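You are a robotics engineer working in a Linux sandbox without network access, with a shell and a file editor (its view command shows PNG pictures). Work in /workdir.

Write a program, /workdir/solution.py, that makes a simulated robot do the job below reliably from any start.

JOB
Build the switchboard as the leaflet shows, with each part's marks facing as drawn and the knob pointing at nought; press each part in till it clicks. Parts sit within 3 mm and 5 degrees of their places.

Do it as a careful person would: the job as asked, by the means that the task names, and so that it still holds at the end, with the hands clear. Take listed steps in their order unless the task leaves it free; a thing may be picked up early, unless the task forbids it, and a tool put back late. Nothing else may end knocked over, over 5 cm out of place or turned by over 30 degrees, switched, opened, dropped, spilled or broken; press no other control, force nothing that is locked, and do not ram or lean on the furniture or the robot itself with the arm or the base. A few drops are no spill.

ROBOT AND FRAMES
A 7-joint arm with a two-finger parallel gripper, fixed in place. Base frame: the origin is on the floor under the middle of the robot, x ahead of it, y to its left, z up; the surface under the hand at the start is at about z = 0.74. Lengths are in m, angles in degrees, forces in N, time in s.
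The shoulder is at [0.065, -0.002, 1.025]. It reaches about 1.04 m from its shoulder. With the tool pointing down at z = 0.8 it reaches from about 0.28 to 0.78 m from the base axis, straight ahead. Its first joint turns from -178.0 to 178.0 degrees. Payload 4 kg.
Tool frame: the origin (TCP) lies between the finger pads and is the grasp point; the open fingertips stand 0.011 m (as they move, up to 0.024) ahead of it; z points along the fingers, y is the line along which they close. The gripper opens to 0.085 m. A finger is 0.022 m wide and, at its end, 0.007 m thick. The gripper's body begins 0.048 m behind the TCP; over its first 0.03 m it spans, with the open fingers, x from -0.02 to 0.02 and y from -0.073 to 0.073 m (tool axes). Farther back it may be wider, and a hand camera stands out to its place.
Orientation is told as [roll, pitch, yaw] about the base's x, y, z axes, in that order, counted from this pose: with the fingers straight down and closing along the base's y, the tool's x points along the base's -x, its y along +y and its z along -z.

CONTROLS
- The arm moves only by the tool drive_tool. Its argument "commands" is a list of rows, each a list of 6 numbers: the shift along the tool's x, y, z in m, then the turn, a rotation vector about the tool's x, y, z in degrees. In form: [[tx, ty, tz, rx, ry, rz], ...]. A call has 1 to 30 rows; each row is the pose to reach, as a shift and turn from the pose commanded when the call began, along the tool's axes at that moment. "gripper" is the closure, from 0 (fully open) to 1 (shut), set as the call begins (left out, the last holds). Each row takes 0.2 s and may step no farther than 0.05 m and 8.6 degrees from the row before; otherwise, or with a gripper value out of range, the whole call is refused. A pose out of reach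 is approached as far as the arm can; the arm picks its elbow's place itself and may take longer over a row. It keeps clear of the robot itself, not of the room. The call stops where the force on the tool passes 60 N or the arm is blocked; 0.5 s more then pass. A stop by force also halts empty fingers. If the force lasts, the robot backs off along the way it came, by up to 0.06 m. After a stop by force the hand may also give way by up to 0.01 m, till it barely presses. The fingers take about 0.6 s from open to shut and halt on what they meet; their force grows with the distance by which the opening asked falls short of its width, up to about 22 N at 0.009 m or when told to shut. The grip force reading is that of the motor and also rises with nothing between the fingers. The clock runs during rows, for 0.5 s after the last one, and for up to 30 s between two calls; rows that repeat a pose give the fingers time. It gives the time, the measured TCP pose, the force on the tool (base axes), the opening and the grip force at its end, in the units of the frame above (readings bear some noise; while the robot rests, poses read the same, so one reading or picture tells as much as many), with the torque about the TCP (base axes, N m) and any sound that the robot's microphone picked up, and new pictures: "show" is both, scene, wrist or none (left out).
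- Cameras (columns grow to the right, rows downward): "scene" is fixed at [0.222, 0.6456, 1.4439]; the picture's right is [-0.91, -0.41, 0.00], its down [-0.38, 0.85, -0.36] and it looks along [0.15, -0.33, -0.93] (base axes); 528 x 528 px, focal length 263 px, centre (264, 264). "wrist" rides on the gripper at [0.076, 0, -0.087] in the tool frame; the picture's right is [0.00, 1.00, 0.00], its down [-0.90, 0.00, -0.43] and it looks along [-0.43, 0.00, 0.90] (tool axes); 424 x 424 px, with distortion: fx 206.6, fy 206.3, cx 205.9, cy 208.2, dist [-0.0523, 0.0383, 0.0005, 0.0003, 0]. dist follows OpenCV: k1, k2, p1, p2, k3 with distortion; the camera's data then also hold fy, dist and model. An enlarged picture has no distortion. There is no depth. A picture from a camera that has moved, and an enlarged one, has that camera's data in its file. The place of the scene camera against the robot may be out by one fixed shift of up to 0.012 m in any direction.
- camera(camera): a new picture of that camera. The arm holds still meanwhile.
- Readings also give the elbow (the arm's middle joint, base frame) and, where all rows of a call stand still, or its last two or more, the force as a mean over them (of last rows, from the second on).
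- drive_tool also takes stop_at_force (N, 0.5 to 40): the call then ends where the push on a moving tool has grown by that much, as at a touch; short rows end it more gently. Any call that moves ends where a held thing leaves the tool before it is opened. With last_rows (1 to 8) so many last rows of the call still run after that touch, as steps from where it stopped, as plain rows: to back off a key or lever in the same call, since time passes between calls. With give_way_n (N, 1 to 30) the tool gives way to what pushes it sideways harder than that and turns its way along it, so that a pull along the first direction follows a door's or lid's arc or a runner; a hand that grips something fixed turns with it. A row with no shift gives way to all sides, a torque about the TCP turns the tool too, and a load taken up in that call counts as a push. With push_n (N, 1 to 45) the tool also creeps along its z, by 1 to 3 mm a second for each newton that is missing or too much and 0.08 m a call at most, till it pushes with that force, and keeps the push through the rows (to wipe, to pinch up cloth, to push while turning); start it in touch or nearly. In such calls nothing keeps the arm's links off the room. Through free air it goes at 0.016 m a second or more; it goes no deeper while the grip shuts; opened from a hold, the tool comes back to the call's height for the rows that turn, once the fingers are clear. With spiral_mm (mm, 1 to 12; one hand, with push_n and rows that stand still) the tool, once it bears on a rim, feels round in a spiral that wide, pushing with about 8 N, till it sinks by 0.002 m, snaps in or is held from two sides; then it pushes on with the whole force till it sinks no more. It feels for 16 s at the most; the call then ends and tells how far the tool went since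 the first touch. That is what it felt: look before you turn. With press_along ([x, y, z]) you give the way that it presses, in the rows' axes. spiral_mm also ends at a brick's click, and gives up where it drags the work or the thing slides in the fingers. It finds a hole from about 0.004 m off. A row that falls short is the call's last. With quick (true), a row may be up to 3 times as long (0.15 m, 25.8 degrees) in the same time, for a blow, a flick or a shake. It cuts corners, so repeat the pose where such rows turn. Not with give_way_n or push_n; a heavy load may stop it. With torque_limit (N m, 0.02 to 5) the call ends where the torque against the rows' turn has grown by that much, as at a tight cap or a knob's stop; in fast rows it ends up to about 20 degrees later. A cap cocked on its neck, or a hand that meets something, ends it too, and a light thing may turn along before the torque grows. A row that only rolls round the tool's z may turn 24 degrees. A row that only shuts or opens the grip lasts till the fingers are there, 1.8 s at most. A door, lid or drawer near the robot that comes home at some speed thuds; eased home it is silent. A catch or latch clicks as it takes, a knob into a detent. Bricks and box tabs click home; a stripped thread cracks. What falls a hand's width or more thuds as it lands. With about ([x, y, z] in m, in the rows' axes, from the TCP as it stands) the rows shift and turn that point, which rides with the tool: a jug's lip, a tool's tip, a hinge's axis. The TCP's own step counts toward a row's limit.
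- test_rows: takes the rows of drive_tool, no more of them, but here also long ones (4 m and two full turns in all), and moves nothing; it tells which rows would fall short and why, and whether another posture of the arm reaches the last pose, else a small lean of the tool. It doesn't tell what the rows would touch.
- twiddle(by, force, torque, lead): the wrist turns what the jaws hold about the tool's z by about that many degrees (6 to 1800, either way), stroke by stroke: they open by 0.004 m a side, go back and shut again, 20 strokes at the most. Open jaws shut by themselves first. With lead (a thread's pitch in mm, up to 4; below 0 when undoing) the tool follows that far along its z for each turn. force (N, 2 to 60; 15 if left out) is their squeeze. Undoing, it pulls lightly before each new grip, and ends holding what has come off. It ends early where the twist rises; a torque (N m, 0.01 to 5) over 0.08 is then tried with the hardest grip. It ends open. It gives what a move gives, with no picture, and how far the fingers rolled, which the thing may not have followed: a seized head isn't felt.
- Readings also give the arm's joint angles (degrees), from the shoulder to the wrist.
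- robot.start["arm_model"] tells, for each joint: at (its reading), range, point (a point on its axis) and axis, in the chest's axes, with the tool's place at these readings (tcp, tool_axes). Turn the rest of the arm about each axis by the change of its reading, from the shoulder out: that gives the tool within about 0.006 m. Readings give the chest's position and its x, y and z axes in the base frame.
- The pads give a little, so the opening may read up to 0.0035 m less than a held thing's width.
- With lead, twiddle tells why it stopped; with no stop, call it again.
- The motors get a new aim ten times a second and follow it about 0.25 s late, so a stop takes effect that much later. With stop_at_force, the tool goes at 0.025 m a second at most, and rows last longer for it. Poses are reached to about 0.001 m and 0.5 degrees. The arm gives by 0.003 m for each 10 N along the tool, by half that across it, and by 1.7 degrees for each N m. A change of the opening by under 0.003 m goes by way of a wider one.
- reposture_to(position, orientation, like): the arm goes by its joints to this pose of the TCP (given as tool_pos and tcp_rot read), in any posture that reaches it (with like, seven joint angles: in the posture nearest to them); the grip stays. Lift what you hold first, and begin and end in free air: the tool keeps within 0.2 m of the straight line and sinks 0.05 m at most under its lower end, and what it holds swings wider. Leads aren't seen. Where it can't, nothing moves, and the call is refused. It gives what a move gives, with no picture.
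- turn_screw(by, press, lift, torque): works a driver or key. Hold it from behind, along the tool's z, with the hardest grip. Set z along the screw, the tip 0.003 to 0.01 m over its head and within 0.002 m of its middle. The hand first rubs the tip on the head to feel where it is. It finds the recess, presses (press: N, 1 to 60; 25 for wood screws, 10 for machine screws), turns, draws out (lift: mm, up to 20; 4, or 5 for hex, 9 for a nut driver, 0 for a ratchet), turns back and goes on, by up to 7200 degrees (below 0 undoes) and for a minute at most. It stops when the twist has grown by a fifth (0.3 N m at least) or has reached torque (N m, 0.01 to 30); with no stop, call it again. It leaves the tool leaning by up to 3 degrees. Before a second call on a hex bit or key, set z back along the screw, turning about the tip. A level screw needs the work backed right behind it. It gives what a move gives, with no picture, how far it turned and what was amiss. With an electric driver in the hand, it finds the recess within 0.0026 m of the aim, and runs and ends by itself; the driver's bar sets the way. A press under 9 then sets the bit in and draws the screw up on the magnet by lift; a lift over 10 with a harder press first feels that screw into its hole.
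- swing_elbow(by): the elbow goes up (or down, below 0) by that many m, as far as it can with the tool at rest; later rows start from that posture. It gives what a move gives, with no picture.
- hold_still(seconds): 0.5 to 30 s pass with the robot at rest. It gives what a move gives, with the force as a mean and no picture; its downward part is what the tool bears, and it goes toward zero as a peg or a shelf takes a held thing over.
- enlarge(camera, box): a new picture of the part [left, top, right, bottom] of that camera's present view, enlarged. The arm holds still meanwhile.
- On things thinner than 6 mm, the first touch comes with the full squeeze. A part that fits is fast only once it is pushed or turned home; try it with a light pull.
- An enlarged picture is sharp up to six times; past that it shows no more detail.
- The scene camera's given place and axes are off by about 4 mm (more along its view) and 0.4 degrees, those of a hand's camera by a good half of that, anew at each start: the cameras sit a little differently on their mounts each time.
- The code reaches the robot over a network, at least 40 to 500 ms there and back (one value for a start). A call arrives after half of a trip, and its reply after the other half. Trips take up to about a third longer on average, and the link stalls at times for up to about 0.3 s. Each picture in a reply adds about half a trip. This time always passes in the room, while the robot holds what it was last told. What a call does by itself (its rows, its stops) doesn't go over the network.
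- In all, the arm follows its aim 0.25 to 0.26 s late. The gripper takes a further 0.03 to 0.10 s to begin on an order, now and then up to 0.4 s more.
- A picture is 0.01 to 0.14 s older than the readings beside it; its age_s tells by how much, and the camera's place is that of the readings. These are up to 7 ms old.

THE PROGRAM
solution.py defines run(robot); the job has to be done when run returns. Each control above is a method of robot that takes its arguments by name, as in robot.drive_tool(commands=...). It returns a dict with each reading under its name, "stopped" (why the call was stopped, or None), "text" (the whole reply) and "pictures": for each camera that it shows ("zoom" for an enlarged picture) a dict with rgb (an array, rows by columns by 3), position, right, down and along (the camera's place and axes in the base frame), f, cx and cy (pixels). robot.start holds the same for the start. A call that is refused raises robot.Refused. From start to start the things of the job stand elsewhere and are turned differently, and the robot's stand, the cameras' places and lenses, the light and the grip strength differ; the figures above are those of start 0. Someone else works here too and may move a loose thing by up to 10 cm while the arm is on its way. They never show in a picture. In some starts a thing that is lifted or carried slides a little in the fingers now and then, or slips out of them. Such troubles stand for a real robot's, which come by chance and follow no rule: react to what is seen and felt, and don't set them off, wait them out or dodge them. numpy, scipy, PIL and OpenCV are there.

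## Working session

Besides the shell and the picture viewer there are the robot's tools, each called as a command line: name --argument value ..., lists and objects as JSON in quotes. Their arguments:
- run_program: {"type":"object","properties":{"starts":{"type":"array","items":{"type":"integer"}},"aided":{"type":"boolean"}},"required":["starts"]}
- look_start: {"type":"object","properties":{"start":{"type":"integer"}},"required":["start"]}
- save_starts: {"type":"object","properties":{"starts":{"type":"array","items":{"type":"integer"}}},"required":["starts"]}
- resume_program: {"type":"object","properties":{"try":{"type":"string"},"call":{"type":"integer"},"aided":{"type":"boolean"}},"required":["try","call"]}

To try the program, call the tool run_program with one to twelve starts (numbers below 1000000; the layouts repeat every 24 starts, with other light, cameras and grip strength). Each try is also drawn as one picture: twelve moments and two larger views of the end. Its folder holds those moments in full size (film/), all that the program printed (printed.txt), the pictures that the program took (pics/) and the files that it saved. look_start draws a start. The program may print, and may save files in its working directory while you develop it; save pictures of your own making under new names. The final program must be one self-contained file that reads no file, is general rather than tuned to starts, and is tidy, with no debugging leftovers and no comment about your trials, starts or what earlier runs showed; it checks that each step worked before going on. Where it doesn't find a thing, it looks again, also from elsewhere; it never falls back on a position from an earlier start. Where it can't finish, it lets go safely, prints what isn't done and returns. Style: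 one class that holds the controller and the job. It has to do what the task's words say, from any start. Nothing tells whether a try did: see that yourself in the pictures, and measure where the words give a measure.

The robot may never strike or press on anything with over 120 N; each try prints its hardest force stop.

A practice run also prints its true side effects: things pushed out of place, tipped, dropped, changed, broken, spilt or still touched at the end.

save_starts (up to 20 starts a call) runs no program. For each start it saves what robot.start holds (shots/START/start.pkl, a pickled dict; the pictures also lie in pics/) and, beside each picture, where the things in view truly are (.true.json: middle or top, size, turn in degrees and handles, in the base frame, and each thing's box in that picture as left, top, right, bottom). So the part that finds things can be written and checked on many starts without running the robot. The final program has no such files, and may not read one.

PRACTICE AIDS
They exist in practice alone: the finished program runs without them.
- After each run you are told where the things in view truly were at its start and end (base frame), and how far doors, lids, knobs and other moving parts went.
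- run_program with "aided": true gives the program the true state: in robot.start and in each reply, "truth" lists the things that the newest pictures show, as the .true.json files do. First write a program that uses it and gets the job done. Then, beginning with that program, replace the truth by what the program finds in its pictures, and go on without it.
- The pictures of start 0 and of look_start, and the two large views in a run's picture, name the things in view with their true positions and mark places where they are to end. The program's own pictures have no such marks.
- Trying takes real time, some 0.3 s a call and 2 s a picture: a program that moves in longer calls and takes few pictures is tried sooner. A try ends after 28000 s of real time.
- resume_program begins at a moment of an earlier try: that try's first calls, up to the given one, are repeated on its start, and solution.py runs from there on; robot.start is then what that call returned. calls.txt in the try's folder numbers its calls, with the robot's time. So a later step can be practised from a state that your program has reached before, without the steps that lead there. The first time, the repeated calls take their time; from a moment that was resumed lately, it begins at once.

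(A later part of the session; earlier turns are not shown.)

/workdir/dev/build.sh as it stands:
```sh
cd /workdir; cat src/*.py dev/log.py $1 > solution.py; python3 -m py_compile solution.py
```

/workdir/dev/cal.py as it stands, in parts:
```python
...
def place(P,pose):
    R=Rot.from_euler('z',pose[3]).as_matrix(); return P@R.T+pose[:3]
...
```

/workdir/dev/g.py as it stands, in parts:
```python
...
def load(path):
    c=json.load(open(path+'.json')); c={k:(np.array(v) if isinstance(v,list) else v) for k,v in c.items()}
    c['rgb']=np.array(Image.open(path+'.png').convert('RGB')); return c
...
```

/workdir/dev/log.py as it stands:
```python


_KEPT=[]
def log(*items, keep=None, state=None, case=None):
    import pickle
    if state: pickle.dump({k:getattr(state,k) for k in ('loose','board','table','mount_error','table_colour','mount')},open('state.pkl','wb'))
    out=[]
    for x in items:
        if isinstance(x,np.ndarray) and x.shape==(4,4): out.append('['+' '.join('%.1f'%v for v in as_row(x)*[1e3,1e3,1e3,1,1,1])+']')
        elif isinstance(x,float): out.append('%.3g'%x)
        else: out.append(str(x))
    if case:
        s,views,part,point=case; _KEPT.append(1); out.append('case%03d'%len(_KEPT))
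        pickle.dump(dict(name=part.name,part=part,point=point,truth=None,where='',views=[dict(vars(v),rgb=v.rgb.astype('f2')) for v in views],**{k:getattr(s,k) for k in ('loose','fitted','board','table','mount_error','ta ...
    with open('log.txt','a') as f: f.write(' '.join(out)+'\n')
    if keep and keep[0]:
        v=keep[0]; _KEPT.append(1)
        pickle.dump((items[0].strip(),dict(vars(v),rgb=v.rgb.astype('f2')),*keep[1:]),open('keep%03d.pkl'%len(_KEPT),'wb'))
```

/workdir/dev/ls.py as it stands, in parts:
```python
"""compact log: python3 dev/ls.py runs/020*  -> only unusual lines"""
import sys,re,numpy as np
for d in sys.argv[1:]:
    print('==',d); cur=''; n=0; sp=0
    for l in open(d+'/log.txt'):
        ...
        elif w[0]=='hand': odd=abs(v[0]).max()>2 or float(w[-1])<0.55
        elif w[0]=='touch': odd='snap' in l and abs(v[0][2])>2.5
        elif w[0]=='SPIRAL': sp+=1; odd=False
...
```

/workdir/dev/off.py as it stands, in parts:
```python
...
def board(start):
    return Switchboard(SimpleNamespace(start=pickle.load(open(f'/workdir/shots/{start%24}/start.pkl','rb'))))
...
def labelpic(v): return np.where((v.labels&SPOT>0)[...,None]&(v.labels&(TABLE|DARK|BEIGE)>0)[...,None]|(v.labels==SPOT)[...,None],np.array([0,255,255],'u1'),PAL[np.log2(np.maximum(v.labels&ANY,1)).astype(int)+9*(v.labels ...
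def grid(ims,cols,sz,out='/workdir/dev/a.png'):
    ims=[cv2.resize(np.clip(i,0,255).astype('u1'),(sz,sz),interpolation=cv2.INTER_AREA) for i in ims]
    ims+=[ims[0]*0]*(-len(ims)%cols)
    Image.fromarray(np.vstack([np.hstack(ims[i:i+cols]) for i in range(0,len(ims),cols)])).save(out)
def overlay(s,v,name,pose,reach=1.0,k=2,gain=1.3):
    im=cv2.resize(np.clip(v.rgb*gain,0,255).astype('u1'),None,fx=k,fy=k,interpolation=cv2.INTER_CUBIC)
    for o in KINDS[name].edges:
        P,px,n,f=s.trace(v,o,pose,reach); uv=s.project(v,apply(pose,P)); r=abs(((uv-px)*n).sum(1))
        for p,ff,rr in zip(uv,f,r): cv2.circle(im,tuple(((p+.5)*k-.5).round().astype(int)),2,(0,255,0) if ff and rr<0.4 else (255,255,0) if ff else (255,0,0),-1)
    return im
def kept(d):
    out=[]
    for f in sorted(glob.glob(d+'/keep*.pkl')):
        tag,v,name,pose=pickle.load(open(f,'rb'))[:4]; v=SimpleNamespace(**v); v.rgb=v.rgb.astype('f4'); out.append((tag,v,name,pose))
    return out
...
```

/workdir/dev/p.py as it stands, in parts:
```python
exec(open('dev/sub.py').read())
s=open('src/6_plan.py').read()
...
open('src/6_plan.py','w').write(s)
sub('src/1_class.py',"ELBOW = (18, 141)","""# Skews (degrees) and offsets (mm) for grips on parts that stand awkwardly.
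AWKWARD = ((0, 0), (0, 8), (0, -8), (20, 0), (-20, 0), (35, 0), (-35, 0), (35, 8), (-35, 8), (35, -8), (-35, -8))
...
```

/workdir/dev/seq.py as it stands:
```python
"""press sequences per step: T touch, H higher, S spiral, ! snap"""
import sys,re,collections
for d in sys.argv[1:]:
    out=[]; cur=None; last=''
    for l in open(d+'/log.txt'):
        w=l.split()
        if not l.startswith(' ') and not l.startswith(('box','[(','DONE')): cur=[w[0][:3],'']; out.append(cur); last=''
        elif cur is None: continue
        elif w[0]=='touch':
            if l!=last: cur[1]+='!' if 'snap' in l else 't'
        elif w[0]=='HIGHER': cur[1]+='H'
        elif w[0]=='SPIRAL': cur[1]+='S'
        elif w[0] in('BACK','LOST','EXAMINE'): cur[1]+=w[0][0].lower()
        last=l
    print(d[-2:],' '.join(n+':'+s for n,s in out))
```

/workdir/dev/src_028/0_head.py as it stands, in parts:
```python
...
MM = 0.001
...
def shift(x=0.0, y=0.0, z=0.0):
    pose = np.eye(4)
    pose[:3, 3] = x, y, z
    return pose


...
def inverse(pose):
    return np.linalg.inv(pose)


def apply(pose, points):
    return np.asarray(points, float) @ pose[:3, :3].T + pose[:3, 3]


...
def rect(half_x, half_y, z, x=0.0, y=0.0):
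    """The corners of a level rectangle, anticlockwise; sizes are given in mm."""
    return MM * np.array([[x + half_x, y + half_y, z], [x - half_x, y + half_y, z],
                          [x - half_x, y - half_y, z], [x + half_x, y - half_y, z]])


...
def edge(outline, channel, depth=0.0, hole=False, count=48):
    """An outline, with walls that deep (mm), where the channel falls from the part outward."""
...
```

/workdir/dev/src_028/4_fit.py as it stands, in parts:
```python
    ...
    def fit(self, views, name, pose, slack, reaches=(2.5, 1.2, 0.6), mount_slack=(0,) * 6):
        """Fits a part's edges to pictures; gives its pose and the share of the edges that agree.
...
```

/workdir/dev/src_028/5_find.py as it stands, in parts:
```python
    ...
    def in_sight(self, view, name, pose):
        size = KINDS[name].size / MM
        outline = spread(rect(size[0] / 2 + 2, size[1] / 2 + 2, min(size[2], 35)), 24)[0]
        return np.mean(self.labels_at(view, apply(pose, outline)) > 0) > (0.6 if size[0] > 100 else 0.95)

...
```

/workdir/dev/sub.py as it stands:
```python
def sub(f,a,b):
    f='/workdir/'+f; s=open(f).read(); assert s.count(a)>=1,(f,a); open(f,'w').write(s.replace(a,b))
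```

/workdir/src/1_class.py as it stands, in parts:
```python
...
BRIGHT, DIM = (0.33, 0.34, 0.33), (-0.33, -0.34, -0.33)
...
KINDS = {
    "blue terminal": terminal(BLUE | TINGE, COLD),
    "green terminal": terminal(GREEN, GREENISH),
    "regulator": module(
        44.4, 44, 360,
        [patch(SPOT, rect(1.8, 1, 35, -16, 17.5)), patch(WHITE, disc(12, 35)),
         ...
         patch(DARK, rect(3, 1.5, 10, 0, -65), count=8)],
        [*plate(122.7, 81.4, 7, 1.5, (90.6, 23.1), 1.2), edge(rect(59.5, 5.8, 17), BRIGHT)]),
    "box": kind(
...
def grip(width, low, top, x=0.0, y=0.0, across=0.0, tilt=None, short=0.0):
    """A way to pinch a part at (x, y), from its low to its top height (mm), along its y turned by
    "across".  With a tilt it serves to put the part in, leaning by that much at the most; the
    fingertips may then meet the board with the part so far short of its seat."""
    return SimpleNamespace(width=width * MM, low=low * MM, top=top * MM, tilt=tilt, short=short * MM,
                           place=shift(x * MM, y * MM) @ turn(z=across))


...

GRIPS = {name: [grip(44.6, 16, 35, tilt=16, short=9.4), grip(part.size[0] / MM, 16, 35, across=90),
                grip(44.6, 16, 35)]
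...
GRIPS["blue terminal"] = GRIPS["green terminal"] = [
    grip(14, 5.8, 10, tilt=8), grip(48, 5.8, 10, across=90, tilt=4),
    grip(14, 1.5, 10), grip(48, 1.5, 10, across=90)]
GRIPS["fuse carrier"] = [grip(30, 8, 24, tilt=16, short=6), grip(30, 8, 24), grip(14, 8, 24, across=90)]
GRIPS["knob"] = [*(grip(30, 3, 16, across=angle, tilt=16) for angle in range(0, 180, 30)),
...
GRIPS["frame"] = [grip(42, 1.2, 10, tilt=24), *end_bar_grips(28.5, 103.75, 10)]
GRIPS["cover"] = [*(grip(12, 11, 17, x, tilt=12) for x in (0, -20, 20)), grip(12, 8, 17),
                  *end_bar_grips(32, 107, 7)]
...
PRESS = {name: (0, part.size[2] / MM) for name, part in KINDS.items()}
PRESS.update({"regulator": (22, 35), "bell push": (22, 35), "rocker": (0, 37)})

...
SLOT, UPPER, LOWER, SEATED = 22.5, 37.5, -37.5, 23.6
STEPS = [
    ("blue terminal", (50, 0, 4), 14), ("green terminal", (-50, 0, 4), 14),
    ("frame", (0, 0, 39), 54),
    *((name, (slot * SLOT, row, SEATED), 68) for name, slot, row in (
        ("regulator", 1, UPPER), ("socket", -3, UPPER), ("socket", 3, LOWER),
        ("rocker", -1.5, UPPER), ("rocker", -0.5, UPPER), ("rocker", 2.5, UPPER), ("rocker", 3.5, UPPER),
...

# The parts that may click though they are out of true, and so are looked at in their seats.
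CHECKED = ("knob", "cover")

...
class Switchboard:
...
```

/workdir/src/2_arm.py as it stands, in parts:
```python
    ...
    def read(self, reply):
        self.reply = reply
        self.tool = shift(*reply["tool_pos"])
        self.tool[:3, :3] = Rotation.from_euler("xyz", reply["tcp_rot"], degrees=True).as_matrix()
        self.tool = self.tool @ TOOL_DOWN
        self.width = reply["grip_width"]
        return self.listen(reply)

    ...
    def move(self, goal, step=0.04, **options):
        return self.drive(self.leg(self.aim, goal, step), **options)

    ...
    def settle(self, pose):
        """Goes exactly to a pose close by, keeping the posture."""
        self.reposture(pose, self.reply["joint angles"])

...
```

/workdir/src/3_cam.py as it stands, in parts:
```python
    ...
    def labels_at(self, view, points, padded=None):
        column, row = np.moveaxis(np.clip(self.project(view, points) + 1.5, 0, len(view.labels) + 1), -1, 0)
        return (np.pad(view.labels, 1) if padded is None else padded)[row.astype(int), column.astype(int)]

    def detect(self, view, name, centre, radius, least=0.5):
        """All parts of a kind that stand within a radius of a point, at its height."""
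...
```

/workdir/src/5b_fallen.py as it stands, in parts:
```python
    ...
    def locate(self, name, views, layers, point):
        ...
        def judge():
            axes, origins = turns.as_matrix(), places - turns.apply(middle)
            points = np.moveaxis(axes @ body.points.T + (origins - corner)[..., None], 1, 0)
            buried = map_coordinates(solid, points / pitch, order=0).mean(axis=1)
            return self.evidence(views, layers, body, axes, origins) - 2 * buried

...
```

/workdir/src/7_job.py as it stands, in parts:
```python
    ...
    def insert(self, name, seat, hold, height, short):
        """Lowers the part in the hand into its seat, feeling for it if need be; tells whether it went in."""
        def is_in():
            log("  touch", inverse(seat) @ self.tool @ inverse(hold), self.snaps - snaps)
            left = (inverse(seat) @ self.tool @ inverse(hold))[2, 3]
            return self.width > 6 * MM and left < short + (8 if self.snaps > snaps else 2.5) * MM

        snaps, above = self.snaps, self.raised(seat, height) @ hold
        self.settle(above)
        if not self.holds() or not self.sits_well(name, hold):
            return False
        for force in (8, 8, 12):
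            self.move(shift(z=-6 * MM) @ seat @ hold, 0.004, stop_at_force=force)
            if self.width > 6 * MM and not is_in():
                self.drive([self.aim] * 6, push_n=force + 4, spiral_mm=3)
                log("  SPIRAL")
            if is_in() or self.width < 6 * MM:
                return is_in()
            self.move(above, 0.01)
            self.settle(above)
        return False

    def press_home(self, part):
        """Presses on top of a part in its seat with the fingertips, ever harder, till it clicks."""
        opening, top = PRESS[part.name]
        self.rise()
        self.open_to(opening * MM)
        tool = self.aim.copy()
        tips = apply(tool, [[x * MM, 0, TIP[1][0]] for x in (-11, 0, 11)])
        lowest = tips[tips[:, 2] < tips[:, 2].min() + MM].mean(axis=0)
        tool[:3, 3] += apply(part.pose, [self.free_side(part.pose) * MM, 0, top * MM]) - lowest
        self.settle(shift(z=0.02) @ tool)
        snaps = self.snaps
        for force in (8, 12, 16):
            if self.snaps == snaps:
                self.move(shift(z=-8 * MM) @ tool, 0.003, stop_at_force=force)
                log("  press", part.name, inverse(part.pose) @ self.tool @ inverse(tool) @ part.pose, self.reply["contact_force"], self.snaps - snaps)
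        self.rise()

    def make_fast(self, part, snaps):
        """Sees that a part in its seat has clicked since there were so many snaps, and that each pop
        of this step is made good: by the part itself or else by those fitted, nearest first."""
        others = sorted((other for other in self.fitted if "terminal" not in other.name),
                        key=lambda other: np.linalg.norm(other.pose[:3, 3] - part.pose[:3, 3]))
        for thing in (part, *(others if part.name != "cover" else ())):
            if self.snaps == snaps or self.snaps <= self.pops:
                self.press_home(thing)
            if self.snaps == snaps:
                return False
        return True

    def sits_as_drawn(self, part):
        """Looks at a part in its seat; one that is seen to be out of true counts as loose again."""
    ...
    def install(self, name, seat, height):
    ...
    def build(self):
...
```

View /workdir/dev/a.png

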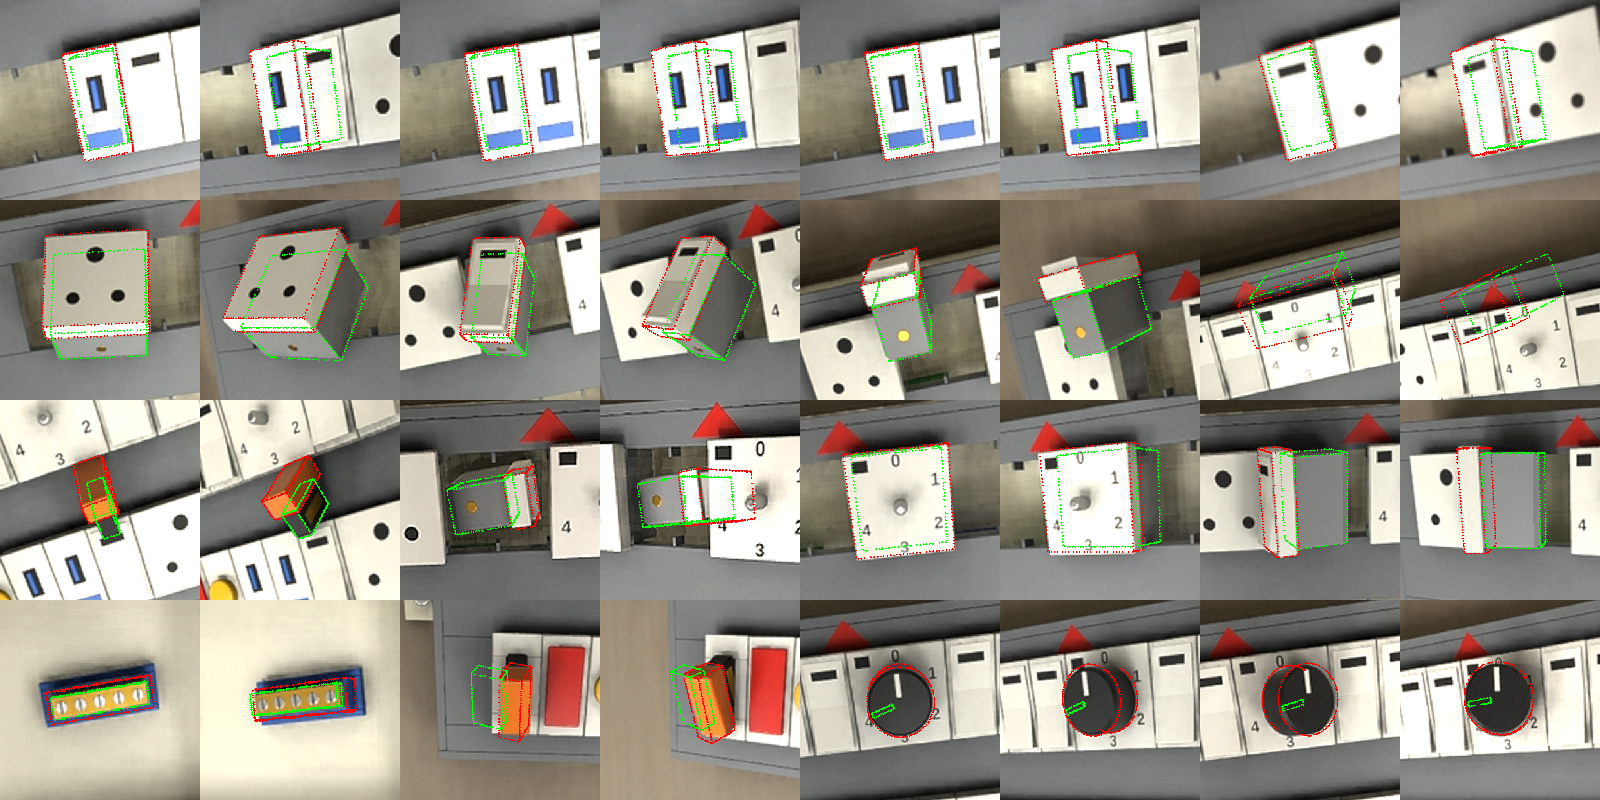

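```bash
cd /workdir && python3 - <<'E'
exec(open('dev/sub.py').read())
sub('src/5b_fallen.py','axes, origins) - 2 * buried','axes, origins) - 2 * buried * (name in MODULES)')
sub('src/1_class.py','''
# The parts that may click though''','''MODULES = {name for name, place, _ in STEPS if place[2] == SEATED}

# The parts that may click though''')
E
grep -n -B3 -A3 "^MODULES" src/1_class.py
cat > dev/e_res.py <<'E'


def resumed(robot, run_dir, count):
    import pickle, os
    st=int(run_dir.split('start')[-1])
    first=dict(pickle.load(open(f'/workdir/shots/{st%24}/start.pkl','rb')))
    now=robot.start
    log('keys',sorted(now), sorted(now.get('pictures') or {}))
    pics=robot.camera(camera='wrist')['pictures']
    start=dict(robot.hold_still(seconds=0.5)); start['pictures']=pics
    if 'arm_model' not in now:
        print('no arm model in resume')
    start['arm_model']=now.get('arm_model')
    robot.start=start
    s=Switchboard(robot); vars(s).update(pickle.load(open('/workdir/'+run_dir+'/state.pkl','rb')))
    s.fitted=[SimpleNamespace(name=n,pose=s.board@shift(*MM*np.array(p))) for n,p,h in STEPS[:count]]
    return s
E
grep -n "def boot" -A14 dev/x.py; grep -n "^knob\|^cover" runs/029_start88/log.txt; awk '$2>966 && $2<1005' runs/029_start88/calls.txt | tr '\n' ';'
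```

```text
166-        ("bell push", -1.5, LOWER), ("indicator", -2.5, LOWER), ("fuse module", -3.5, LOWER))),
167-    ("fuse carrier", (-3.5 * SLOT, LOWER, SEATED + 21), 68), ("knob", (SLOT, UPPER, SEATED + 35), 76),
168-    ("cover", (0, 0, 49), 82)]
169:MODULES = {name for name, place, _ in STEPS if place[2] == SEATED}
170-
171-# The parts that may click though they are out of true, and so are looked at in their seats.
172-CHECKED = ("knob", "cover")
11:def boot(robot,start=10):
12-    import pickle
13-    if 'arm_model' in robot.start and robot.start['clock']<0.01: return Switchboard(robot)
14-    now=robot.start; st=pickle.load(open('/workdir/shots/%d/start.pkl'%start,'rb'))
15-    s=Switchboard(SimpleNamespace(start=st)); s.robot=robot; robot.start=st; s.read(now); s.aim=s.tool; return s
16-def mk(s,P,goal,tipz,w,x=0,y=0,tilt=0,cy=0):
17-    best=None
18-    for flip in (0,180):
19-        h=shift(x,y,tipz+0.011*abs(np.sin(np.radians(tilt))))@turn(z=cy)@turn(y=tilt)@turn(z=flip)@TOOL_DOWN@shift(z=-np.interp(w,*TIP))
20-        if s.posture(P@h) is None or s.posture(goal@h) is None: continue
21-        c=abs(s.polar(P@h)[3])
22-        if best is None or c<best[0]: best=(c,h)
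23-    return best[1]
24-def up(T,h): return shift(z=h)@T
25-def pick(s,P,h,w,look=0.05,gap=0.014):
179:knob 968 0.684 [-7.44  0.42  0.77 72.94  0.    0.  ]
190:cover 1.04e+03 0.74 [-35.2    0.66   0.78 -55.15   0.     0.  ]
532 966.2 s drive_tool;533 967.6 s drive_tool;534 969.9 s drive_tool;535 971.1 s reposture_to;536 972.2 s drive_tool;537 972.5 s enlarge;538 974.2 s reposture_to;539 974.4 s enlarge;540 977.3 s drive_tool;541 978.3 s reposture_to;542 979.5 s drive_tool;543 981.2 s drive_tool;544 988.0 s drive_tool;545 989.3 s drive_tool;546 990.3 s reposture_to;547 990.6 s enlarge;548 992.7 s drive_tool;549 994.2 s drive_tool;550 995.6 s drive_tool;551 1001.2 s drive_tool;552 1003.1 s reposture_to;553 1003.4 s enlarge;
```

```bash
cd /workdir && cat > dev/e_res.py <<'E'


def resumed(robot, run_dir, count):
    import pickle
    st=int(run_dir.split('start')[-1])
    first=pickle.load(open(f'/workdir/shots/{st%24}/start.pkl','rb'))
    start=dict(first); start.update(robot.hold_still(seconds=0.5)); start['pictures']=robot.camera(camera='wrist')['pictures']
    start['arm_model']=robot.start.get('arm_model') or first['arm_model']
    robot.start=start
    s=Switchboard(robot); vars(s).update(pickle.load(open('/workdir/'+run_dir+'/state.pkl','rb')))
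    s.fitted=[SimpleNamespace(name=n,pose=s.board@shift(*MM*np.array(p))) for n,p,h in STEPS[:count]]
    s.settle(s.tool)
    return s


def run(robot):
    import os
    if os.getcwd().endswith('95'):
        s=resumed(robot,'runs/029_start95',12)
        for p in s.fitted[:-4:-1]+[s.fitted[3],s.fitted[2]]:
            s.press_home(p)
    else:
        s=resumed(robot,'runs/029_start88',18)
        s.loose=[p for p in s.loose if p.name=='cover']
        knob=s.fitted.pop()
        log('as drawn',s.sits_as_drawn(knob))
        for name, place, height in STEPS[17:]:
            s.install(name, s.board @ shift(*MM * np.array(place)), height * MM)
E
sh dev/build.sh dev/e_res.py
```

```text
(no output)
```

resume_program --try "029_start95" --call 343

```text
start 95: the program ran to its end; ended at 748 s after 31 calls; force stops 0; side effects: none; picture: runs/030_start95/film.png
truly, at the start (base frame, m): green earth terminal middle [0.548, 0.096, 0.748], turned -9.0 degrees; blue neutral terminal middle [0.806, -0.1, 0.748], turned -20.0 degrees; grid frame middle [0.874, 0.242, 0.745], turned -106.0 degrees; socket module middle [0.714, 0.12, 0.757], turned 102.0 degrees; rocker switch middle [0.728, 0.191, 0.759], turned -89.0 degrees; rocker switch middle [0.622, 0.158, 0.759], turned 155.0 degrees; fan regulator middle [0.482, 0.062, 0.762], turned 102.0 degrees; rocker switch middle [0.746, 0.042, 0.759], turned 52.0 degrees; rocker switch middle [0.519, 0.23, 0.759], turned -68.0 degrees; fuse module middle [0.522, -0.064, 0.757], turned 171.0 degrees; red indicator middle [0.42, -0.152, 0.759], turned 134.0 degrees; bell push middle [0.774, -0.154, 0.76], turned -78.0 degrees; usb module middle [0.628, -0.41, 0.757], turned -10.0 degrees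; usb module middle [0.451, -0.476, 0.757], turned 158.0 degrees; rocker switch middle [0.641, 0.092, 0.759], turned -79.0 degrees; socket module middle [0.527, -0.281, 0.757], turned -111.0 degrees
truly, at the end (base frame, m): grid frame middle [0.645, -0.1, 0.784], turned -90.0 degrees; socket module middle [0.607, -0.167, 0.781], turned -90.0 degrees; rocker switch middle [0.607, -0.134, 0.783], turned -90.0 degrees; rocker switch middle [0.683, -0.089, 0.783], turned -90.0 degrees; fan regulator middle [0.682, -0.123, 0.786], turned -90.0 degrees; rocker switch middle [0.682, -0.179, 0.783], turned -90.0 degrees; rocker switch middle [0.683, -0.066, 0.783], turned -90.0 degrees; fuse module middle [0.522, -0.064, 0.757], turned 171.0 degrees; red indicator middle [0.42, -0.152, 0.759], turned 134.0 degrees; bell push middle [0.774, -0.154, 0.76], turned -78.0 degrees; usb module middle [0.628, -0.41, 0.757], turned -10.0 degrees; usb module middle [0.607, -0.111, 0.781], turned -90.0 degrees; rocker switch middle [0.682, -0.156, 0.783], turned -90.0 degrees; socket module middle [0.683, -0.033, 0.781], turned -90.0 degrees; regulator knob middle [0.564, -0.509, 0.748], turned 25.0 degrees; fuse carrier middle [0.641, -0.322, 0.752], turned 177.0 degrees
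```

resume_program --try "029_start88" --call 550

```text
start 88: the program ran to its end; ended at 1562 s after 334 calls; force stops 0; side effects: none; picture: runs/031_start88/film.png
truly, at the start (base frame, m): green earth terminal middle [0.601, -0.328, 0.748], turned 114.0 degrees; blue neutral terminal middle [0.478, 0.028, 0.748], turned 165.0 degrees; grid frame middle [0.813, 0.226, 0.745], turned -93.0 degrees; socket module middle [0.542, 0.137, 0.757], turned -37.0 degrees; rocker switch middle [0.65, 0.238, 0.759], turned -93.0 degrees; rocker switch middle [0.645, 0.184, 0.759], turned -92.0 degrees; fan regulator middle [0.547, 0.426, 0.762], turned 54.0 degrees; rocker switch middle [0.617, 0.131, 0.759], turned -116.0 degrees; rocker switch middle [0.499, 0.247, 0.759], turned 39.0 degrees; fuse module middle [0.446, 0.204, 0.757], turned -179.0 degrees; red indicator middle [0.839, -0.122, 0.759], turned -143.0 degrees; bell push middle [0.387, -0.142, 0.76], turned -9.0 degrees; usb module middle [0.444, -0.173, 0.757], turned -15.0 degrees; usb module middle [0.545, -0.26, 0.757], turned 167.0 degrees; rocker switch middle [0.321, 0.051, 0.759], turned 34.0 degrees; socket module middle [0.502, -0.351, 0.757], turned -159.0 degrees
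truly, at the end (base frame, m): grid frame middle [0.645, -0.05, 0.784], turned -90.0 degrees; socket module middle [0.607, -0.118, 0.781], turned -90.0 degrees; rocker switch middle [0.682, -0.107, 0.783], turned -90.0 degrees; rocker switch middle [0.682, -0.039, 0.783], turned -90.0 degrees; fan regulator middle [0.682, -0.073, 0.786], turned -90.0 degrees; rocker switch middle [0.682, -0.129, 0.783], turned -90.0 degrees; rocker switch middle [0.682, -0.017, 0.783], turned -90.0 degrees; fuse module middle [0.608, 0.029, 0.781], turned 90.0 degrees; red indicator middle [0.608, 0.006, 0.782], turned -90.0 degrees; bell push middle [0.607, -0.016, 0.783], turned 90.0 degrees; usb module middle [0.607, -0.039, 0.781], turned -90.0 degrees; usb module middle [0.607, -0.061, 0.781], turned -90.0 degrees; rocker switch middle [0.607, -0.084, 0.783], turned -90.0 degrees; socket module middle [0.683, 0.017, 0.781], turned -90.0 degrees; regulator knob middle [0.682, -0.073, 0.807], turned -90.0 degrees; fuse carrier middle [0.608, 0.029, 0.797], turned 90.0 degrees
```

```bash
cd /workdir; cat runs/030_start95/log.txt | cut -c1-150; echo; cat runs/031_start88/log.txt | cut -c1-130 | head -120
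```

```text
  press usb [-0.0 -0.5 -0.3 -0.1 0.0 -0.0] [-1.8, -0.6, 1.0] 0
  press usb [-0.1 -0.2 -0.3 0.0 -0.0 -0.0] [-0.6, 0.7, 1.3] 0
  press usb [-0.1 0.0 -0.4 0.1 -0.0 0.1] [-5.7, 0.6, 14.0] 0
  heard 'snap'
  press rocker [0.2 0.6 0.4 -0.1 0.0 -0.0] [-1.1, -0.5, 2.2] 1
  press rocker [0.1 -0.2 0.4 0.2 -0.0 -0.3] [-0.1, -0.2, 1.8] 0
  press rocker [0.1 -0.0 0.0 0.0 0.0 0.2] [-4.7, 0.8, 11.6] 0
  press rocker [0.0 0.1 -0.1 0.1 0.1 0.2] [-8.8, 2.2, 21.9] 0
  MISS None 0.000 0.001 0.008 0.100 0.099 -0.101 joints allow a turn about the tool's z of: [300.0, -80.0] [-18.7, 55.5, -6.8, 48.4, 6.0, 76.7, 103.4]
  press regulator [0.3 0.6 0.0 0.0 0.0 -0.0] [-0.7, -0.5, 1.6] 0
  press regulator [0.4 1.2 -0.2 0.3 -0.1 0.0] [-3.1, -0.7, 10.5] 0
  press regulator [0.4 1.3 -0.2 0.3 -0.1 0.1] [-2.7, -1.0, 11.0] 0
  press frame [0.4 -0.3 0.2 -0.3 -0.1 0.1] [-1.0, 0.1, 0.2] 0
  press frame [0.0 0.2 0.2 0.4 0.1 0.1] [0.3, 1.0, -0.1] 0
  press frame [0.4 0.1 0.1 0.0 -0.1 0.1] [-5.5, 1.7, 13.8] 0

  seated [-0.0 0.1 0.0 0.0 0.0 -14.2] 0.964
as drawn False
knob 1.01e+03 0.964 [ -6.68   0.63   0.83 -67.7    0.     0.  ]
  pre [-0.1 0.0 0.0 0.0 0.0 0.6] 0.929
  grip [0.2 -0.0 0.1 -0.1 -0.0 -0.2] -0.0002
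  heard 'pop'
  hand [0.0 0.3 0.3 0.0 0.0 0.4] 0.983
  heard 'snap'
  touch [-0.2 0.1 0.1 -0.2 -0.1 -0.2] 1
  touch [-0.2 0.1 0.1 -0.2 -0.1 -0.2] 1
  touch [-0.2 0.1 0.1 -0.2 -0.1 -0.2] 1
  press knob [0.3 -0.4 0.3 -0.0 0.0 0.0] [-0.4, 0.5, 0.4] 0
  press knob [0.2 -0.2 0.3 -0.0 0.0 0.0] [-0.7, 0.3, 0.8] 0
  press knob [0.1 0.0 0.2 0.1 -0.0 0.0] [-4.4, -0.3, 11.8] 0
  MISS None 0.001 -0.001 0.008 -0.100 -0.100 -0.000 joints allow a turn about the tool's z of: [140.0, -250.0] [-6.8, 51.5, -0.2, 
  press regulator [-0.9 0.4 16.3 -0.0 0.0 0.0] [-0.8, 0.2, 1.2] 0
  press regulator [-0.4 1.5 16.4 -0.0 0.0 0.0] [-0.1, -0.5, 1.6] 0
  press regulator [-0.5 1.4 16.4 -0.1 -0.0 0.0] [0.0, 0.3, 0.9] 0
  press frame [0.8 0.1 -0.1 -0.2 -0.0 -0.1] [-1.2, 0.5, 1.3] 0
  press frame [0.8 0.4 -0.1 0.1 -0.0 -0.1] [0.2, 0.2, 1.0] 0
  press frame [0.8 0.5 -0.2 0.3 -0.1 -0.1] [-4.0, -0.8, 11.9] 0
  press rocker [0.8 0.4 0.2 0.1 0.0 -0.1] [0.0, 0.0, 2.1] 0
  press rocker [0.6 0.9 0.1 0.1 -0.0 -0.1] [-1.1, 0.1, 0.5] 0
  press rocker [0.3 1.1 -0.3 0.3 0.2 -0.1] [-3.0, 0.4, 10.3] 0
  press rocker [0.0 0.1 0.2 -0.2 0.1 -0.1] [-0.3, 0.1, 1.2] 0
  press rocker [0.1 0.4 -0.2 0.3 0.1 0.0] [-2.1, 0.5, 12.4] 0
  press rocker [0.1 0.4 -0.2 0.3 0.1 0.0] [-1.8, 0.6, 11.9] 0
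  press rocker [0.8 0.4 0.3 -0.0 -0.0 -0.1] [-0.5, 0.2, 1.0] 0
  press rocker [0.7 1.0 -0.2 0.1 0.0 -0.1] [-3.2, -1.6, 10.6] 0
  press rocker [0.6 1.0 -0.2 0.1 0.0 -0.1] [-2.8, -1.9, 11.4] 0
  press rocker [-2.8 0.0 0.2 -0.0 0.1 -0.1] [-0.1, 0.2, 1.1] 0
  press rocker [-2.1 1.3 -0.2 0.2 0.3 -0.0] [-2.6, 3.3, 10.6] 0
  press rocker [-1.8 1.7 -0.5 0.2 0.2 0.5] [-7.3, 7.1, 23.1] 0
  MISS None 0.005 0.001 0.010 -0.299 0.402 -0.197 joints allow a turn about the tool's z of: [140.0, -250.0] [-14.2, 53.5, -5.2, 5
  press usb [0.7 0.2 -0.4 -0.2 -0.0 -0.0] [-1.0, 0.2, 0.5] 0
  press usb [0.5 0.3 -0.4 -0.1 -0.0 -0.0] [-0.8, -1.0, 0.7] 0
  press usb [0.9 1.1 -0.7 0.0 -0.0 0.0] [-4.7, 0.1, 12.9] 0
  press rocker [0.7 0.0 0.4 -0.0 0.0 0.0] [-0.4, 0.6, 0.5] 0
  press rocker [0.7 -0.1 0.4 -0.1 -0.0 -0.0] [-0.6, -0.2, 1.3] 0
  press rocker [0.7 0.0 -0.0 -0.1 -0.0 -0.0] [-5.0, -0.8, 14.4] 0
  press usb [1.2 -0.1 -0.6 -0.1 -0.0 -0.1] [-1.0, 0.0, 1.5] 0
  press usb [0.6 -0.0 -0.6 -0.1 -0.0 -0.0] [0.6, 0.5, 0.8] 0
  press usb [0.5 0.2 -0.7 0.1 -0.0 -0.1] [-3.2, -0.7, 9.7] 0
  press socket [-0.5 0.8 -0.6 -0.1 -0.0 -0.0] [0.2, -0.1, 1.7] 0
  press socket [-0.7 1.2 -0.7 0.2 0.0 0.0] [-1.9, -0.2, 10.9] 0
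  press socket [-0.7 1.2 -0.7 0.2 0.0 0.0] [-1.4, 0.1, 10.4] 0
  press socket [0.0 -0.3 -0.5 -0.1 -0.0 -0.0] [-0.4, 0.3, 1.0] 0
  press socket [-0.2 0.1 -0.7 0.0 0.1 0.0] [-4.3, 0.0, 9.8] 0
  press socket [-0.2 0.1 -0.7 0.0 0.1 0.1] [-4.1, 0.3, 10.1] 0
  press bell push [-1.0 -0.0 1.8 0.4 0.1 0.0] [-0.4, -0.9, 1.3] 0
  press bell push [-2.2 2.2 1.6 0.3 0.2 0.2] [-1.0, -0.6, 2.1] 0
  press bell push [-2.6 2.8 0.8 0.3 0.2 -0.1] [-2.7, 0.1, 14.2] 0
  MISS None 0.001 0.001 0.008 -0.401 -0.001 0.100 joints allow a turn about the tool's z of: [150.0, -280.0] [-8.6, 41.9, -13.2, 7
  press indicator [0.4 0.3 -1.1 -0.2 -0.1 -0.0] [-1.0, -0.4, 1.0] 0
  press indicator [0.3 1.0 -1.4 0.5 -0.1 -0.1] [-0.3, -1.6, 8.5] 0
  press indicator [0.2 1.0 -1.4 0.5 -0.1 -0.1] [-0.6, -1.6, 9.7] 0
  press fuse carrier [-0.8 1.4 0.4 0.5 -0.1 0.0] [0.8, -1.5, 0.5] 0
  press fuse carrier [-0.8 -0.2 0.3 -0.5 -0.1 -0.0] [-0.4, 0.1, 0.3] 0
  press fuse carrier [-0.7 0.4 0.3 0.1 -0.0 0.1] [-1.3, -0.4, 1.5] 0
  press fuse module [0.5 0.2 10.4 0.0 -0.0 -0.0] [0.0, 1.1, 0.7] 0
  press fuse module [0.0 0.3 10.4 0.0 -0.0 -0.0] [-0.1, -0.2, 0.5] 0
  press fuse module [-0.7 -0.0 10.4 0.0 -0.0 -0.0] [0.2, 0.2, -0.4] 0
  seated [0.0 -0.1 0.0 0.0 0.0 -0.4] 0.964
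 stage [-21.15   0.67   0.76  45.94   0.     0.  ] cover 0 0.032
  pre [0.1 -0.1 0.0 0.0 0.0 -0.1] 0.929
  grip [-0.3 0.5 -0.5 0.2 -0.1 -0.0] 0.0001
  down [-0.3 -0.6 0.3 -0.0 0.1 0.1]
  round
cover 1.24e+03 0.743 [-35.18   0.66   0.78 -54.89   0.     0.  ]
  pre [0.1 -0.3 0.0 0.0 0.0 0.1] 0.921
  grip [0.3 0.1 -0.4 0.2 0.2 0.2] 0
  MISS stopped in row 10: the held thing left the tool; the commanded pose is now the measured one 0.109 -0.007 -0.001 -0.100 -0.3
  LOST 1.26e+03 [113.1 6.1 121.2 179.9 0.3 0.3]
  LOST 1.26e+03 [113.1 6.1 121.2 179.9 0.3 0.3]
  round
  round
  EXAMINE cover 1.32 [141.5 4.5 42.4 -0.5 19.9 0.5] case010
 RESCUE cover [-20.34   0.63   0.86 110.63  18.52   7.39] [-44.41   0.61   0.77  44.21  -0.     0.  ] 0.012 0.024 [0. 0. 1.]
  grip [-0.0 -0.4 0.0 -0.1 0.1 -0.0] 0
  down [0.7 0.9 1.3 0.0 0.1 -0.0]
  round
cover 1.34e+03 0.635 [-44.58   0.61   0.78  44.14   0.     0.  ]
  pre [-0.1 -0.2 0.0 0.0 0.0 -0.0] 0.876
  grip [0.2 -0.2 -0.1 0.2 -0.2 -0.1] 0.0004
  MISS stopped in row 2: the held thing left the tool; the commanded pose is now the measured one -0.373 -0.149 -0.001 -0.077 0.23
  LOST 1.36e+03 [375.0 -149.2 119.7 -126.9 -127.3 0.0]
  LOST 1.36e+03 [375.0 -149.2 119.7 -126.9 -127.3 0.0]
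  round
cover 1.37e+03 0.63 [-44.24   0.61   0.78  43.64   0.     0.  ]
  pre [-0.0 -0.0 0.0 0.0 0.0 0.0] 0.882
  grip [-0.6 0.7 0.3 0.2 0.1 -0.0] 0
  MISS stopped in row 17: the held thing left the tool; the commanded pose is now the measured one -0.049 -0.003 -0.003 -0.179 -0.
  LOST 1.39e+03 [52.3 -4.3 122.5 18.3 178.9 0.1]
  LOST 1.39e+03 [52.3 -4.3 122.5 18.3 178.9 0.1]
  round
  round
  EXAMINE cover 1.34 [73.1 -21.7 58.6 1.9 -4.1 165.2] case017
 RESCUE cover [-12.57   0.57   0.88 -92.34   1.57  -2.69] [-44.41   0.61   0.77 -45.79   0.     0.  ] 0.012 0.024 [0. 0. 1.]
  grip [0.5 0.4 0.1 0.2 0.2 0.2] -0.0001
  down [-1.2 -1.6 -1.0 0.0 0.2 -0.1]
  round
  EXAMINE cover 1.95 [378.9 -150.3 1.6 0.6 0.3 179.8] case019
 RESCUE cover [-44.71   0.61   0.82 -45.71   0.13   0.42] [-44.41   0.61   0.77 -15.79   0.     0.  ] 0.012 0.024 [0. 0. 1.]
  grip [-0.4 0.8 0.3 0.1 0.1 0.0] 0
  down [0.3 0.2 1.6 0.1 -0.3 -0.1]
  round
cover 1.53e+03 0.648 [-44.37   0.61   0.78 -16.     0.     0.  ]
  pre [-0.1 -0.2 0.0 0.0 0.0 -0.0] 0.796
  grip [0.2 0.2 -0.2 -0.2 -0.1 -0.0] 0
  hand [-0.0 -0.4 0.2 0.4 0.1 -0.1] 0.944
  heard 'snap'
  touch [-0.0 0.1 0.4 0.1 0.0 0.2] 1
  touch [-0.0 0.1 0.4 0.1 0.0 0.2] 1
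  touch [-0.0 0.1 0.4 0.1 0.0 0.2] 1
  seated [0.4 0.4 0.0 0.0 0.0 0.0] 0.687
```

```bash
cd /workdir
cat > dev/t26.py <<'E'
"""cover/frame sightings in kept 'round' pictures"""
exec(open('dev/off.py').read())
ims=[]
for d in sys.argv[2:]:
    s=board(int(d.split('start')[-1])); s.table=0.74
    for tag,v,name,pose in kept(d):
        if tag=='round' and name==sys.argv[1]:
            s.mount_error=inverse(v.told)@v.pose; R=[]
            for sc,p in s.detect(v,name,pose[:3,3],0.233,0.2)[:1]:
                q,sh=s.fit([v],name,p,(3*MM,3*MM,0,0,0,5),(4,2.5,1.2,0.6))
                parts=[round(float(np.mean(s.labels_at(v,apply(q,P))&c>0)),2) for c,P,n in KINDS[name].patches]
                print(d[-11:],'like %.2f share %.2f'%(sc,sh),parts,'sight',s.in_sight(v,name,q))
                if sc*sh/KINDS[name].crisp<0.62: ims+=[overlay(s,v,name,q),labelpic(v)]
if ims: grid(ims[:12],4,400)
E
python3 dev/t26.py cover runs/029_* runs/031_start88
```

```text
029_start88 like 1.00 share 0.74 [1.0, 1.0, 1.0, 0.94, 1.0, 1.0] sight True
029_start89 like 1.00 share 0.80 [1.0, 1.0, 1.0, 0.91, 1.0, 1.0] sight True
029_start90 like 1.00 share 0.88 [1.0, 1.0, 1.0, 0.91, 1.0, 1.0] sight True
029_start91 like 1.00 share 0.82 [1.0, 1.0, 1.0, 0.97, 1.0, 1.0] sight True
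029_start92 like 1.00 share 0.55 [1.0, 1.0, 1.0, 1.0, 1.0, 1.0] sight True
029_start93 like 1.00 share 0.57 [1.0, 1.0, 1.0, 1.0, 1.0, 1.0] sight True
029_start94 like 1.00 share 0.73 [1.0, 1.0, 1.0, 0.97, 1.0, 1.0] sight True
029_start95 like 1.00 share 0.83 [1.0, 1.0, 1.0, 0.97, 1.0, 1.0] sight True
029_start96 like 1.00 share 0.76 [1.0, 1.0, 1.0, 0.97, 1.0, 1.0] sight True
029_start97 like 1.00 share 0.56 [1.0, 1.0, 1.0, 1.0, 1.0, 1.0] sight True
029_start98 like 1.00 share 0.82 [1.0, 1.0, 1.0, 0.91, 1.0, 1.0] sight True
029_start99 like 1.00 share 0.81 [1.0, 1.0, 1.0, 1.0, 1.0, 1.0] sight True
031_start88 like 1.00 share 0.74 [1.0, 1.0, 1.0, 0.91, 1.0, 1.0] sight True
031_start88 like 0.36 share 0.13 [0.59, 0.62, 0.88, 0.72, 1.0, 0.62] sight True
031_start88 like 0.36 share 0.12 [0.56, 0.62, 0.88, 0.72, 1.0, 0.62] sight True
031_start88 like 1.00 share 0.63 [1.0, 1.0, 1.0, 1.0, 1.0, 1.0] sight True
031_start88 like 1.00 share 0.63 [1.0, 1.0, 1.0, 1.0, 1.0, 1.0] sight True
031_start88 like 0.33 share 0.08 [0.97, 0.94, 0.44, 0.56, 1.0, 1.0] sight True
031_start88 like 0.36 share 0.08 [0.97, 0.94, 0.53, 0.62, 1.0, 1.0] sight True
031_start88 like 1.00 share 0.60 [1.0, 1.0, 1.0, 1.0, 1.0, 1.0] sight True
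031_start88 like 1.00 share 0.65 [1.0, 1.0, 1.0, 1.0, 1.0, 1.0] sight True
```

View /workdir/dev/a.png

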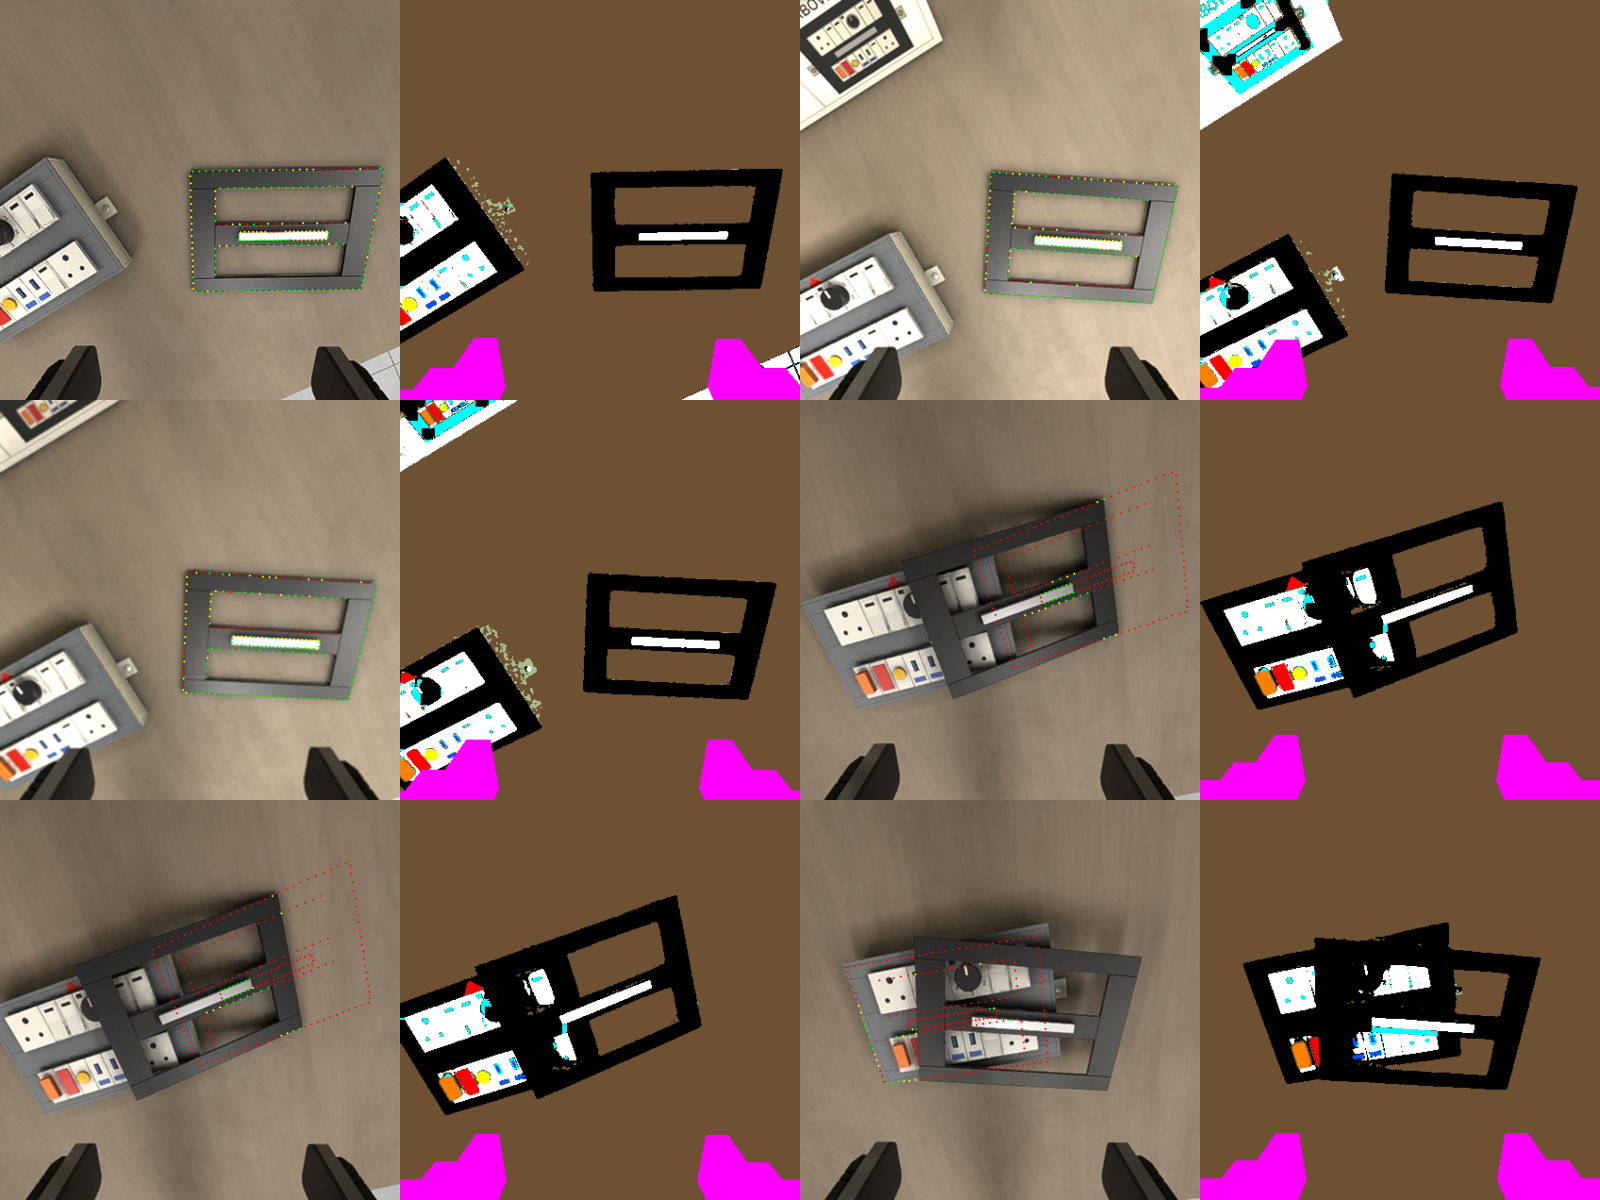

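```bash
cd /workdir && python3 - <<'E'
exec(open('dev/sub.py').read())
sub('src/1_class.py','edge(rect(59.5, 5.8, 17), BRIGHT)]),','edge(rect(59.5, 5.8, 17), BRIGHT)], 0.75),')
sub('src/1_class.py','''With a tilt it serves to put the part in, leaning by that much at the most; the
    fingertips may then meet the board with the part so far short of its seat."""''','''With a tilt it serves to put the part in, leaning by that much at the most; the
    part is then let go so far short of its seat (mm), as the fingertips would meet the board."""''')
sub('src/1_class.py','tilt=16, short=9.4)','tilt=16, short=10.4)')
sub('src/1_class.py','tilt=16, short=6)','tilt=16, short=7)')
sub('src/1_class.py','grip(14, 5.8, 10, tilt=8), grip(48, 5.8, 10, across=90, tilt=4)','grip(14, 4.4, 10, tilt=8), grip(48, 4.4, 10, across=90, tilt=4)')
sub('src/1_class.py','''[*(grip(12, 11, 17, x, tilt=12) for x in (0, -20, 20)), grip(12, 8, 17),''','''[*(grip(12, 8.2, 17, x, tilt=12, short=4) for x in (0, -20, 20)), grip(12, 8.2, 17),''')
sub('src/1_class.py','"regulator": (22, 35), "bell push": (22, 35)','"regulator": (26, 35), "bell push": (26, 35)')
sub('src/7_job.py','''            self.move(shift(z=-6 * MM) @ seat @ hold, 0.004, stop_at_force=force)
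''','''            self.move(shift(z=short or -6 * MM) @ seat @ hold, 0.004, stop_at_force=force)
''')
sub('src/7_job.py','''        self.settle(shift(z=0.02) @ tool)
        snaps = self.snaps
        for force in (8, 12, 16):
            if self.snaps == snaps:
                self.move(shift(z=-8 * MM) @ tool, 0.003, stop_at_force=force)
''','''        snaps = self.snaps
        for force in (8, 14, 20):
            if self.snaps == snaps:
                self.settle(shift(z=0.021) @ tool)
                self.move(shift(z=-0.014) @ tool, 0.003, stop_at_force=force)
''')
sub('src/7_job.py','(part, *(others if part.name != "cover" else ()))','(part, *others)')
sub('dev/seq.py',"elif w[0]=='SPIRAL'","elif w[0]=='press': cur[1]+='P' if w[-1]!='0' else 'p'\n        elif w[0]=='heard': cur[1]+='^'*l.count('pop')\n        elif w[0]=='SPIRAL'")
sub('dev/seq.py',"'!' if 'snap' in l else 't'","'!' if w[-1]!='0' else 't'")
sub('dev/ls.py',"elif w[0]=='touch': odd='snap' in l and abs(v[0][2])>2.5","elif w[0]=='touch': odd=w[-1]!='0' and abs(v[0][2])>2.5 and l!=last\n        elif w[0]=='heard': odd=w[1:]!=[\"'snap'\"]\n        elif w[0]=='press': odd=abs(v[0]).max()>2 or w[-1]=='0'\n        elif w[0]=='seated': odd=abs(v[0]).max()>1.5 or float(w[-1])<0.55")
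sub('dev/ls.py',"        if odd:","        last=l\n        if odd:")
sub('dev/ls.py',"cur=''; n=0","cur=last=''; n=0")
E
cat > dev/e_audit.py <<'E'


def run(robot):
    class Audited(Switchboard):
        def audit(self,parts):
            global log
            keep=log; log=lambda *a,**k: None; bad=[]
            for p in parts:
                n=self.snaps; self.press_home(p)
                if self.snaps>n: bad.append(p.name)
            log=keep; log('  AUDIT unlatched:',bad)
        def install(self,name,seat,height):
            if name=='frame': self.audit(self.fitted)
            if name=='fuse carrier': self.audit(self.fitted[2:])
            super().install(name,seat,height)
            if name=='cover': self.audit(self.fitted[-3:])
    Audited(robot).build()
E
sh dev/build.sh dev/e_audit.py; (timeout 560 python3 dev/t11.py 'runs/029_*' 0 1 | cut -c1-200)
```

```text
227
```

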